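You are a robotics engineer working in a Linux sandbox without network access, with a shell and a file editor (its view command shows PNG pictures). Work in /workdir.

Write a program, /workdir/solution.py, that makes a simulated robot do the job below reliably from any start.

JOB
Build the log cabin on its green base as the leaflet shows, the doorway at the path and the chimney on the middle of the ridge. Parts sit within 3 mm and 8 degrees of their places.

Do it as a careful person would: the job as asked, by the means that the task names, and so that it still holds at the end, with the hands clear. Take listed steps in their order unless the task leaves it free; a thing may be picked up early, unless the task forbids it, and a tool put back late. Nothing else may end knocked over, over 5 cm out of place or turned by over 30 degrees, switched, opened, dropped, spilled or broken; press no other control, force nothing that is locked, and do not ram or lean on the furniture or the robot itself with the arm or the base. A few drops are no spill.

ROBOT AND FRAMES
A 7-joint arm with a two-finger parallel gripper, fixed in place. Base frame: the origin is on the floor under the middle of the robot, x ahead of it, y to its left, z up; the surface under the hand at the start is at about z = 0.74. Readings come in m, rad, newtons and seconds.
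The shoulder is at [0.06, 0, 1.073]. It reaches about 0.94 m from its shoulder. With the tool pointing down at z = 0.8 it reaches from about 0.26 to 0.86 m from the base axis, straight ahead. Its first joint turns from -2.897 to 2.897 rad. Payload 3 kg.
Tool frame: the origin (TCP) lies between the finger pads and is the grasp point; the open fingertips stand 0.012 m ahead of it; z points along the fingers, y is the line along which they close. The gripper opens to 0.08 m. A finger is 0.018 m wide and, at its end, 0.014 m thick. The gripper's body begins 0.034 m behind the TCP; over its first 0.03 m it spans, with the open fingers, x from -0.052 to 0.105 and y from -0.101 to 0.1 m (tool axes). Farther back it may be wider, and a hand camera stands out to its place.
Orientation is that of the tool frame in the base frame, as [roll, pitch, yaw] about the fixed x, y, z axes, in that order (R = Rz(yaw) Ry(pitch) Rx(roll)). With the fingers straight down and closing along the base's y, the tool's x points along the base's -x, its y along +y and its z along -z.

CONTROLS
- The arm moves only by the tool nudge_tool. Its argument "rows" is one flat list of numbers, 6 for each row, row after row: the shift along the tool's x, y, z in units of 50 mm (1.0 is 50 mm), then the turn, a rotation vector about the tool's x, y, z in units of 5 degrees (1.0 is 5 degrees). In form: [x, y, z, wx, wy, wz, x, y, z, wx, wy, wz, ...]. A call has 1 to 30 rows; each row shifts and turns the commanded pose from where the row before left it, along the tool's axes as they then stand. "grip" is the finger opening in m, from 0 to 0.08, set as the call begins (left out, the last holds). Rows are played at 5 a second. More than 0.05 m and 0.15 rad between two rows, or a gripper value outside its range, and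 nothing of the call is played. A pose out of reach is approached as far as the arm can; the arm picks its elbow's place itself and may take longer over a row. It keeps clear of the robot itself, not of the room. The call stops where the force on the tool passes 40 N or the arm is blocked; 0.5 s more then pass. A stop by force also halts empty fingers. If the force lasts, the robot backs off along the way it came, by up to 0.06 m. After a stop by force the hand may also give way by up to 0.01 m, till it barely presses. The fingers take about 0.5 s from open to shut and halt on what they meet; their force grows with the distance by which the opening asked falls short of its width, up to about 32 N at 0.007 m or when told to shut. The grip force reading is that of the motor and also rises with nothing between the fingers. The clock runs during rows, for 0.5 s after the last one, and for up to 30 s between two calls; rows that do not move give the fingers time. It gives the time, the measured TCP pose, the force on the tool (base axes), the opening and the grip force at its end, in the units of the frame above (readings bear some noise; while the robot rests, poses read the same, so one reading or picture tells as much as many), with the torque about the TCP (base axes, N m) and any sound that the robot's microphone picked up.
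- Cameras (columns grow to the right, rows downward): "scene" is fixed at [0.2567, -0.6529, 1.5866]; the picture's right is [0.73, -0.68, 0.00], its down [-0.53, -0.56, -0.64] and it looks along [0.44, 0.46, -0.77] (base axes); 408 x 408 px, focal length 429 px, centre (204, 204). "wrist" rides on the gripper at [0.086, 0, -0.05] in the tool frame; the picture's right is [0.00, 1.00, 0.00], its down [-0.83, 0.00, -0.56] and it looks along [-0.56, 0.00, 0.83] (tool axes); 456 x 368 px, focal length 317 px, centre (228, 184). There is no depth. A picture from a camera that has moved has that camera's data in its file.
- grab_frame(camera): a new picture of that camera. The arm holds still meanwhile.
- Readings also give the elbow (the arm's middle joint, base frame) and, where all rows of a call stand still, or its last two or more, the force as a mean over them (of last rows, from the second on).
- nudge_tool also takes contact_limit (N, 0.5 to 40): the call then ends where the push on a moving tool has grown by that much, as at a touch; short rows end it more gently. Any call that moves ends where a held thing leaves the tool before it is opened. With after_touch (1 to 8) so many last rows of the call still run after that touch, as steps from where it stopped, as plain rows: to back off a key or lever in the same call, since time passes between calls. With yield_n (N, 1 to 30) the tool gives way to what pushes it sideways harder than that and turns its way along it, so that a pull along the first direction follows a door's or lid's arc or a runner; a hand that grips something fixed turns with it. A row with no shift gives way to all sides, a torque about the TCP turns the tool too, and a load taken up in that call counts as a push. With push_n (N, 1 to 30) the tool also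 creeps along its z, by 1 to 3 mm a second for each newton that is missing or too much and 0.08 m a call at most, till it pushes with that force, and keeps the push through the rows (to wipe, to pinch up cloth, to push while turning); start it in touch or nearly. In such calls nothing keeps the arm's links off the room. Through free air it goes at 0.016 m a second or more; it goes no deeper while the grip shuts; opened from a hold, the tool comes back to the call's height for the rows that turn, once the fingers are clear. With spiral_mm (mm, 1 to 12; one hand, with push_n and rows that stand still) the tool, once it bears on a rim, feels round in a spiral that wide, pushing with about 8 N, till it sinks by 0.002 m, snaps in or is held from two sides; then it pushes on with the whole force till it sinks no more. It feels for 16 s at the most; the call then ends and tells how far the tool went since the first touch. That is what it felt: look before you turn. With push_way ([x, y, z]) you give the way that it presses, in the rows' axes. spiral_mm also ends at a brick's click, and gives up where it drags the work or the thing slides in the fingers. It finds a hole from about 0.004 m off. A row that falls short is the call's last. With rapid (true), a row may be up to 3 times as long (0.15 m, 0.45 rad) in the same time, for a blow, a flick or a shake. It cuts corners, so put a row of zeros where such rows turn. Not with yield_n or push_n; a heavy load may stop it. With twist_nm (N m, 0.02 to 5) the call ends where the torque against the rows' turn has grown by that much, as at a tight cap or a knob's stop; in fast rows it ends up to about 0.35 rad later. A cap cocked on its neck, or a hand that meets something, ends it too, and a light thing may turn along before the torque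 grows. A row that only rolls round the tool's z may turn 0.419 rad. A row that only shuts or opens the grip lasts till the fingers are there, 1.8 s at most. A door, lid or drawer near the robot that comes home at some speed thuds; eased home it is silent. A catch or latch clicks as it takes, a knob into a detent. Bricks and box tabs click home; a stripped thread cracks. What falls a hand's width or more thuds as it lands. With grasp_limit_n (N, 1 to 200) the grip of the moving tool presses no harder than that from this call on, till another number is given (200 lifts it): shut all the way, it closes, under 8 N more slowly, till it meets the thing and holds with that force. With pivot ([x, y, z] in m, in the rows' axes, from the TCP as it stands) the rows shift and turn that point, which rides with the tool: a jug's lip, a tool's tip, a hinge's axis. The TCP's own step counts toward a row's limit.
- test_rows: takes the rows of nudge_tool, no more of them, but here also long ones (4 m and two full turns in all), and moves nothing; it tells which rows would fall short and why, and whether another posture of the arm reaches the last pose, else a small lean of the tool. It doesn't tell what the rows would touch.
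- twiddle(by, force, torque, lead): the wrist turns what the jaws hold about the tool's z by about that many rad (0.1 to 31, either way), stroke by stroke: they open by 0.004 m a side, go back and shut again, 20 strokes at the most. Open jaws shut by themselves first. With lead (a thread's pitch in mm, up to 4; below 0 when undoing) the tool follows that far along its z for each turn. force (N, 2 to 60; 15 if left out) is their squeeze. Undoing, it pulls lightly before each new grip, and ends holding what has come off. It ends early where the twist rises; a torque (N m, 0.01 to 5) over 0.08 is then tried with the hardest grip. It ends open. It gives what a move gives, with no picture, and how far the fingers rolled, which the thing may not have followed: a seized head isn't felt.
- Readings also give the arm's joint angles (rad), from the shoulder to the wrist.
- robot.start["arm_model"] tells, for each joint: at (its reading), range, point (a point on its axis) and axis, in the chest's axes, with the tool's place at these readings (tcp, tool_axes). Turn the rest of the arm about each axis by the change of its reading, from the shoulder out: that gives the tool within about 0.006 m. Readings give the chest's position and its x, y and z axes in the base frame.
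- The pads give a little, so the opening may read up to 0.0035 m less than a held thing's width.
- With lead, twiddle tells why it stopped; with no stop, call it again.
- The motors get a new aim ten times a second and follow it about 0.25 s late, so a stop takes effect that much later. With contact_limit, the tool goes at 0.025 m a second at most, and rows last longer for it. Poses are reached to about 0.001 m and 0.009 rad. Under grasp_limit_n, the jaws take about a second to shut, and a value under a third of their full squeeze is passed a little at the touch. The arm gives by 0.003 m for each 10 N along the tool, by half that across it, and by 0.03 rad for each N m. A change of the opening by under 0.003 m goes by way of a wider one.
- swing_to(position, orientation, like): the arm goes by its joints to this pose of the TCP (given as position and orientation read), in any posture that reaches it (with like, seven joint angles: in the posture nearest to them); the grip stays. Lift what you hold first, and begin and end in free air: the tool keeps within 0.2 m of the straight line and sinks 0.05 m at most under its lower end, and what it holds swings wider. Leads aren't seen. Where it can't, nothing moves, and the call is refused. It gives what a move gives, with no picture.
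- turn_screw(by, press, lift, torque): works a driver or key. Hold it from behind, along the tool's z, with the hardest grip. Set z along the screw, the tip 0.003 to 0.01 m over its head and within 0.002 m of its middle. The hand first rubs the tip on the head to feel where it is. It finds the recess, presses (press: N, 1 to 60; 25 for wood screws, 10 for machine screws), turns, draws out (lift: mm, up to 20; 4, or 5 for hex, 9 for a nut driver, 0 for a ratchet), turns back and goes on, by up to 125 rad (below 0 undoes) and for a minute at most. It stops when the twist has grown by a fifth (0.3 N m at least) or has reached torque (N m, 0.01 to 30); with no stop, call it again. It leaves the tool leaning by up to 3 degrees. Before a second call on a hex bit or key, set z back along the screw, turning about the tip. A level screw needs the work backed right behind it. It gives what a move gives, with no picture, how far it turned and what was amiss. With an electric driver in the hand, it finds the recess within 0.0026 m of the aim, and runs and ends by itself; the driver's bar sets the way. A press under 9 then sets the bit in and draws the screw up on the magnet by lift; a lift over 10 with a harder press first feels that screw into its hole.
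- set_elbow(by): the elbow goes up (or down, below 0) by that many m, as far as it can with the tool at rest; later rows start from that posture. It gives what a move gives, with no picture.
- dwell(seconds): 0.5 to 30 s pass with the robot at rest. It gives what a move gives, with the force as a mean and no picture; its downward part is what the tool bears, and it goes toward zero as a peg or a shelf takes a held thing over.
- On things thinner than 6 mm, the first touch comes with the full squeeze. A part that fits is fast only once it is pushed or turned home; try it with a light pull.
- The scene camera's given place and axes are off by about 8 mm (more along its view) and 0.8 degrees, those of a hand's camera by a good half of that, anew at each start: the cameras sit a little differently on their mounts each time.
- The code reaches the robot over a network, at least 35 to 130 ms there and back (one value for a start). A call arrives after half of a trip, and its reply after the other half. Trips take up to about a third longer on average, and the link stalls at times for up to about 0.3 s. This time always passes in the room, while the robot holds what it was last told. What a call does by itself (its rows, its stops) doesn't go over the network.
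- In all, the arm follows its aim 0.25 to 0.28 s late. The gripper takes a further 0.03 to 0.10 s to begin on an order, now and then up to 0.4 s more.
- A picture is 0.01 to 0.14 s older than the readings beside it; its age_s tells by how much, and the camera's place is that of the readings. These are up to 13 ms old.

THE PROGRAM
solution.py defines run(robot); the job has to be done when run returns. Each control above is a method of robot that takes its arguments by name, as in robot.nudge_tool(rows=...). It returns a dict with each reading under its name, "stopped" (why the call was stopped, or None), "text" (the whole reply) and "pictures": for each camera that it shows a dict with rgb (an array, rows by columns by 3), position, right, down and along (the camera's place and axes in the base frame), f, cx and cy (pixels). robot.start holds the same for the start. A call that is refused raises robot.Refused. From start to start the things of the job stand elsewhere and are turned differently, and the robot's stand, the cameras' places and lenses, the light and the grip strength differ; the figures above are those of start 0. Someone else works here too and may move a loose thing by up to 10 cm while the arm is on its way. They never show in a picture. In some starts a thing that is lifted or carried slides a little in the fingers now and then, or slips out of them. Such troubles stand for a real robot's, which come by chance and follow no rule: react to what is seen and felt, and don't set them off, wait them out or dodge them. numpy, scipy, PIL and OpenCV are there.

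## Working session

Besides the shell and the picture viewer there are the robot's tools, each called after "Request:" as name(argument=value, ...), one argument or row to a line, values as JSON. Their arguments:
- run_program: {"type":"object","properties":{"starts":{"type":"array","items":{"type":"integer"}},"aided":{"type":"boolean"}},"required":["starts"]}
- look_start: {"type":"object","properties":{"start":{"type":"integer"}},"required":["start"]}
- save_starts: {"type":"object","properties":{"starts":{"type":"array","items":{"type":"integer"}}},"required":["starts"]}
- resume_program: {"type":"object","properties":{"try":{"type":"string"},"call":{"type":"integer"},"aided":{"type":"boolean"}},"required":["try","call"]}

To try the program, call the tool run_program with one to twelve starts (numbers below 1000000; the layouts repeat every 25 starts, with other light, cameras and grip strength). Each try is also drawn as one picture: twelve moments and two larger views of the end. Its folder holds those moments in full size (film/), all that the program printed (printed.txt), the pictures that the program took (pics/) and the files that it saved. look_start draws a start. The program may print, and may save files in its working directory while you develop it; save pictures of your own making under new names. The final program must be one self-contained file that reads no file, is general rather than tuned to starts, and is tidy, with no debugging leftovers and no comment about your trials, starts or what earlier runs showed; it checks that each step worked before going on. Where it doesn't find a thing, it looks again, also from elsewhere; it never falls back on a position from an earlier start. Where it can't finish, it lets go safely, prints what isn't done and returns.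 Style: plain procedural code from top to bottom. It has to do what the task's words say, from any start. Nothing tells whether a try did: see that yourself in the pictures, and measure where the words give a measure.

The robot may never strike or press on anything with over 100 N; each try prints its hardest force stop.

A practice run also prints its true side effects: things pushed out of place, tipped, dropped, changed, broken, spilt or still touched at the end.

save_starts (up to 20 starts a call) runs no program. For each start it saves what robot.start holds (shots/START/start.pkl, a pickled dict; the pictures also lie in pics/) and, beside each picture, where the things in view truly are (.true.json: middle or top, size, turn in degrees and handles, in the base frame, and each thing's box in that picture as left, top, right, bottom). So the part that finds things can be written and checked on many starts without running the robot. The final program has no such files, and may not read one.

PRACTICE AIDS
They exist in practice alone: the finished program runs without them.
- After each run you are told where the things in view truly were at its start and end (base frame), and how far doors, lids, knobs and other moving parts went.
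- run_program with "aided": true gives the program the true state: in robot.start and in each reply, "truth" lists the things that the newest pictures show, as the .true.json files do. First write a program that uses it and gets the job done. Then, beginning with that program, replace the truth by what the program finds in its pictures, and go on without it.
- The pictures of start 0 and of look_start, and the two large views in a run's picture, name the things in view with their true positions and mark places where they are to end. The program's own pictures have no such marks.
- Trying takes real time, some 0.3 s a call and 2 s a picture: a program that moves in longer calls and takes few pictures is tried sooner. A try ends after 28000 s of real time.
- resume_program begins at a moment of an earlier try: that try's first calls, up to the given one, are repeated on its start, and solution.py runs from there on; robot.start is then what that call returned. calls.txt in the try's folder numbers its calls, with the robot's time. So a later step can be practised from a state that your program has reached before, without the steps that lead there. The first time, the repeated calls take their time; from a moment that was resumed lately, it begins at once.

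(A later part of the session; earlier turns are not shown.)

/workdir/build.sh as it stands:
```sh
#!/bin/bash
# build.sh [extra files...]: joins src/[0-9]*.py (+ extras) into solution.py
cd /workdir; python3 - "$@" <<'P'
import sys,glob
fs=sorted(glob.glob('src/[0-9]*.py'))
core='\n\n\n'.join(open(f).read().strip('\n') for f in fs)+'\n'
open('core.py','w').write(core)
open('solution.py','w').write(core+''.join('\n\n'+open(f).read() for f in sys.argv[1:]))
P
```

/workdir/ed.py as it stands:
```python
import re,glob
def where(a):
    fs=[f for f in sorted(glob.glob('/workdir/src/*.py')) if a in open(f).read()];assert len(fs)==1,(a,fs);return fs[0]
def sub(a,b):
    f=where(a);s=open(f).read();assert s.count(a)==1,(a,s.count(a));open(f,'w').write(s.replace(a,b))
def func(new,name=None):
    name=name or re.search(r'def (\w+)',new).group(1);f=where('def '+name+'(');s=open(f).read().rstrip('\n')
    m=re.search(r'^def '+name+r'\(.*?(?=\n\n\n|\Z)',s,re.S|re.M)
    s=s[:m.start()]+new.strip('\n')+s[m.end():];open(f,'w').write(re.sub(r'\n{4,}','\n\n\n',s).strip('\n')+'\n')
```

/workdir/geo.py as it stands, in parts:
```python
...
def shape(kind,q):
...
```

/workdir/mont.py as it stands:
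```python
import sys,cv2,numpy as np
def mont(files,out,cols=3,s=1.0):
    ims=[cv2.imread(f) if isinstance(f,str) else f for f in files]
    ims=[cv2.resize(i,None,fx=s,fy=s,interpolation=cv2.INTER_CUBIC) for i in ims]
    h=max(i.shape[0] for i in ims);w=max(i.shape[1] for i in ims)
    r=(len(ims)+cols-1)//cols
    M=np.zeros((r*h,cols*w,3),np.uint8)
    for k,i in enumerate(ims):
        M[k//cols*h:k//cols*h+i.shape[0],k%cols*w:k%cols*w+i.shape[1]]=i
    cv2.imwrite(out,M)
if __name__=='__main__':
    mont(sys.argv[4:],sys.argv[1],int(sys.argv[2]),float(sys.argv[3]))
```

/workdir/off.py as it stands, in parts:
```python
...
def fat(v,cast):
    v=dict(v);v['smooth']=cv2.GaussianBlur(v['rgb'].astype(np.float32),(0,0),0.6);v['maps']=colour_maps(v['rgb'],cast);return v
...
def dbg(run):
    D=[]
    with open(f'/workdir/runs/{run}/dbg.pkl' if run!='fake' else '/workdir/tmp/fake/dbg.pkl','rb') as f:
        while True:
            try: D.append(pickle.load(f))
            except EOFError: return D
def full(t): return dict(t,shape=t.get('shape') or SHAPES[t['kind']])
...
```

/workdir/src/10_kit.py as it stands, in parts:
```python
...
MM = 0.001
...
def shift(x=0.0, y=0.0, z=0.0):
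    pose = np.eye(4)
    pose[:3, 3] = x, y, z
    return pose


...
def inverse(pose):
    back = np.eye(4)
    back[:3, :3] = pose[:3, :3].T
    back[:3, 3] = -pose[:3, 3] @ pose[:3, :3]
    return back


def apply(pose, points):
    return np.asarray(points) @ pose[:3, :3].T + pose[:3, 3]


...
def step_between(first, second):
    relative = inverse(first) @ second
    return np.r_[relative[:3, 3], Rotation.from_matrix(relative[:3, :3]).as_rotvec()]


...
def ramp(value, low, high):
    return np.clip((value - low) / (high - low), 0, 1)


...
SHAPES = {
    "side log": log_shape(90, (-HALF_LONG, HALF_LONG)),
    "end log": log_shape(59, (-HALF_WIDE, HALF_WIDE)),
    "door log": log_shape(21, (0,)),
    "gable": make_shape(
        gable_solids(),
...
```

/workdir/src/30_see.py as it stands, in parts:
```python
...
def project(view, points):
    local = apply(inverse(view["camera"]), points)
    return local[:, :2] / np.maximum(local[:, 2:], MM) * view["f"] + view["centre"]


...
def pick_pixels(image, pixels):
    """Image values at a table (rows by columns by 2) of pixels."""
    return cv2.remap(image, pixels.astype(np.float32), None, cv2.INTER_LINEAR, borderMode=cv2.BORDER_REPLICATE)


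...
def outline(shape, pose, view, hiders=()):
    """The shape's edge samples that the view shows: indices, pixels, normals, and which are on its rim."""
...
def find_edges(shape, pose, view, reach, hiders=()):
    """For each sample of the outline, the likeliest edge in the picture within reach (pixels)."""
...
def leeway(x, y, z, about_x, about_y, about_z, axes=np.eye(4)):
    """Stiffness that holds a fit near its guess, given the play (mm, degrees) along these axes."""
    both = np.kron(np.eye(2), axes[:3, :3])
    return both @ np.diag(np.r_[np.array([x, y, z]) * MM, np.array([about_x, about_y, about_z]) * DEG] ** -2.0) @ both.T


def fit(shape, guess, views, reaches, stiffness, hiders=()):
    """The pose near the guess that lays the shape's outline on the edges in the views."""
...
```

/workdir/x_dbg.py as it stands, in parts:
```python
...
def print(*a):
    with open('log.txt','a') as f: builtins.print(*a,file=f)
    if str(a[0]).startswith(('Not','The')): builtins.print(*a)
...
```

```bash
cd /workdir && python3 - <<'E'
from ed import *
func('''
def agreement(shape, pose, views, hiders=()):
    """How well (0 to 1) the shape fits: its rim has to bound its colour, its outline to lie on edges along each axis."""
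    bounding, sharp = np.full((2, 2, 6), [[0], [1e-6]])
    for view in views:
        edges = find_edges(shape, pose, view, 2, hiders)
        if edges:
            sides = edges["normals"] @ (inverse(pose) @ view["camera"])[:3, :2].T
            shares = np.maximum(np.c_[sides, -sides], 0) ** 4
            close = np.exp(-(edges["offsets"] / 1.3) ** 2)
            bounding += [ramp(edges["trust"], 0.1, 0.6) * close * edges["rim"], edges["rim"]] @ shares
            sharp += [ramp(edges["contrast"], 0.03, 0.1) * np.sqrt(close), np.ones(len(close))] @ shares
    counts = np.sqrt(bounding[1])
    by_colour = (bounding[0] / bounding[1]) @ counts / max(counts.sum(), 8)
    marks, weights = sharp[:, :3] + sharp[:, 3:]
    by_edges = np.min((marks / weights)[weights > 5], initial=1)
    return by_colour, by_edges
''')
func('''
def light_slopes(view):
    """How the brightness changes to the right and downward."""
    light = np.log(view["smooth"].mean(2) + 15)
    return np.dstack([cv2.Sobel(light, -1, 1, 0), cv2.Sobel(light, -1, 0, 1)]) / 8
''')
E
./build.sh; cat > tmp/t17.py <<'E'
import sys;sys.path.insert(0,'.')
from off import *
def scan(shape,pose,views,steps,hiders=()):
    marks=[np.zeros((len(steps),20))]
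    for view in views:
        index,_,normals,_=outline(shape,pose,view,hiders)
        if len(index):
            points=apply(pose,shape['samples'][index,0])+steps[:,None]
            slope=pick_pixels(light_slopes(view),project(view,points.reshape(-1,3)).reshape(len(steps),-1,2))
            across,along=(abs((slope*way).sum(2)) for way in (normals,normals[:,::-1]*(1,-1)))
            marks.append(np.sqrt(ramp(across-1.5*along,.005,.12)))
    sc=np.hstack(marks).mean(1);return shift(*steps[np.argmax(sc)])@pose
for r in ('015_start0','015_start7'):
    D=dbg(r);out=[]
    for i,d in enumerate(D[:204]):
        if d['tag']=='hover':
            v=fat(d['view'],d['cast']);v2=fat(D[i+1]['view'],d['cast']);p=d['part'];S=SHAPES[p['kind']];P=p['pose'];lw=leeway(20,20,2.5,2,2,15,inverse(P))
            a0=agreement(S,P,[v])
            Q=scan(S,P,[v],np.outer(np.arange(-6,6.1,.3)*MM,P[:3,0]));Q=fit(S,Q,[v],(4,3,2),lw)
            R=fit(S,Q,[v,v2],(6,4,3,2),lw)
            print(i,p['kind'][:4],np.array(a0),(step_between(P,Q)/U)[[0,2,4]].round(1),np.array(agreement(S,Q,[v])),(step_between(Q,R)/U)[[0,2,4]].round(1),np.array(agreement(S,R,[v2])))
E
python3 tmp/t17.py | sed 's/  */ /g; s/\[ /[/g; s/0\./\./g' | paste - -
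```

```text
0 door [.77 .86] [-. -.1 .3] [.77 .86] [-. .6 -.2] [.57 .61]	7 door [.84 .84] [.1 .1 -.5] [.85 .84] [.1 .6 .3] [.65 .79]
13 end [.84 .8 ] [-. .1 .1] [.84 .8 ] [-.1 . -.1] [.69 .75]	19 side [.86 .81] [-.1 .1 . ] [.86 .81] [. . .] [.79 .56]
25 side [.86 .85] [-. .1 . ] [.87 .85] [.3 . .1] [.69 .47]	31 door [.77 .8 ] [. . .] [.77 .8 ] [-. .4 -. ] [.73 .7 ]
37 door [.79 .8 ] [. .1 -.1] [.79 .81] [-.1 -. -.3] [.64 .65]	43 end [.84 .82] [-. . .] [.84 .82] [-.1 .2 .1] [.76 .77]
50 side [.89 .82] [-. .1 . ] [.88 .81] [.1 .1 .1] [.66 .59]	56 side [.91 .78] [. . .] [.9 .78] [.4 .1 .2] [.64 .47]
63 end [.87 .44] [-3.2 .8 -1.2] [.79 .89] [-.1 . -.2] [.6 .7]	71 end [.81 .89] [-.1 .1 .1] [.81 .9 ] [. -. -.] [.7 .75]
77 side [.93 .87] [-. .1 . ] [.93 .87] [.3 -.2 . ] [.63 .64]	83 side [.79 .75] [-.1 .1 . ] [.79 .75] [.4 -.3 -.1] [.76 .79]
89 gabl [.96 .88] [. . .] [.96 .88] [. .1 .1] [.86 .95]	104 gabl [.75 .63] [-. . .2] [.75 .64] [.2 -.1 -.2] [.79 .52]
113 roof [.92 .76] [-1.3 .2 -.3] [.91 .94] [.3 -.2 -.1] [.71 .67]	128 roof [.92 .79] [. . .] [.92 .79] [-.4 -. -.1] [.37 .06]
143 chim [.91 .9 ] [. -.1 -.1] [.91 .9 ] [.1 .2 .4] [.88 .87]	0 door [.81 .84] [-. -. .2] [.81 .84] [-. .8 -.1] [.68 .65]
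6 door [.82 .8 ] [. . -.1] [.82 .82] [.1 .1 .1] [.69 .68]	9 door [.84 .86] [. -. -.1] [.84 .85] [. -.2 . ] [.75 .72]
15 end [.84 .83] [-.1 .1 .1] [.84 .83] [-.3 .2 . ] [.73 .69]	21 side [.87 .69] [-. .1 . ] [.86 .69] [. .1 . ] [.72 .46]
27 side [.82 .76] [-. .1 . ] [.81 .76] [.1 .1 .1] [.7 .57]	33 door [.8 .82] [-. . .2] [.8 .82] [.1 .1 -.1] [.59 .71]
39 door [.75 .75] [-.3 -. -.1] [.75 .75] [-.4 . -. ] [.72 .6 ]	44 door [.74 .79] [. . .] [.75 .79] [-.6 . . ] [.62 .76]
49 door [.8 .73] [-.1 . -. ] [.8 .74] [-.4 -. -.1] [.61 .78]	54 door [.83 .74] [-.1 -. -. ] [.83 .75] [-.1 . . ] [.65 .76]
59 door [.81 .77] [. -. -.] [.81 .77] [-.3 -.1 -.1] [.57 .76]	69 door [.77 .9 ] [-.1 . . ] [.78 .9 ] [-.2 -.1 . ] [.65 .77]
74 door [.68 .8 ] [-. -.1 -.5] [.68 .83] [.2 .9 -. ] [.52 .69]	79 door [.83 .81] [. -.1 -. ] [.82 .81] [-. . .1] [.63 .69]
94 end [.82 .87] [-.1 .2 .1] [.82 .84] [-.1 .1 .1] [.66 .71]	100 side [.92 .77] [-. .1 . ] [.92 .77] [.1 . . ] [.72 .52]
106 side [.91 .73] [. . .] [.91 .73] [.2 -.3 -.1] [.69 .47]	112 end [.77 .86] [-.1 .1 . ] [.78 .88] [-.2 .3 .2] [.68 .64]
127 end [.8 .84] [-.1 .2 .1] [.8 .84] [-.1 -.1 -.1] [.7 .66]	142 side [.43 .04] [-5.6 . .2] [.51 .13] [-.1 -.1 -.5] [.54 .03]
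157 side [.88 .56] [-.2 .3 .2] [.88 .54] [.2 -.3 -.1] [.83 .43]	163 gabl [.96 .83] [. .1 . ] [.96 .83] [-.1 .1 . ] [.84 .96]
175 gabl [.91 .94] [-.1 -. .2] [.91 .94] [.2 -. -.4] [.86 .93]	190 roof [.89 .75] [-. . .] [.89 .75] [-.5 . -.1] [.77 .85]
```

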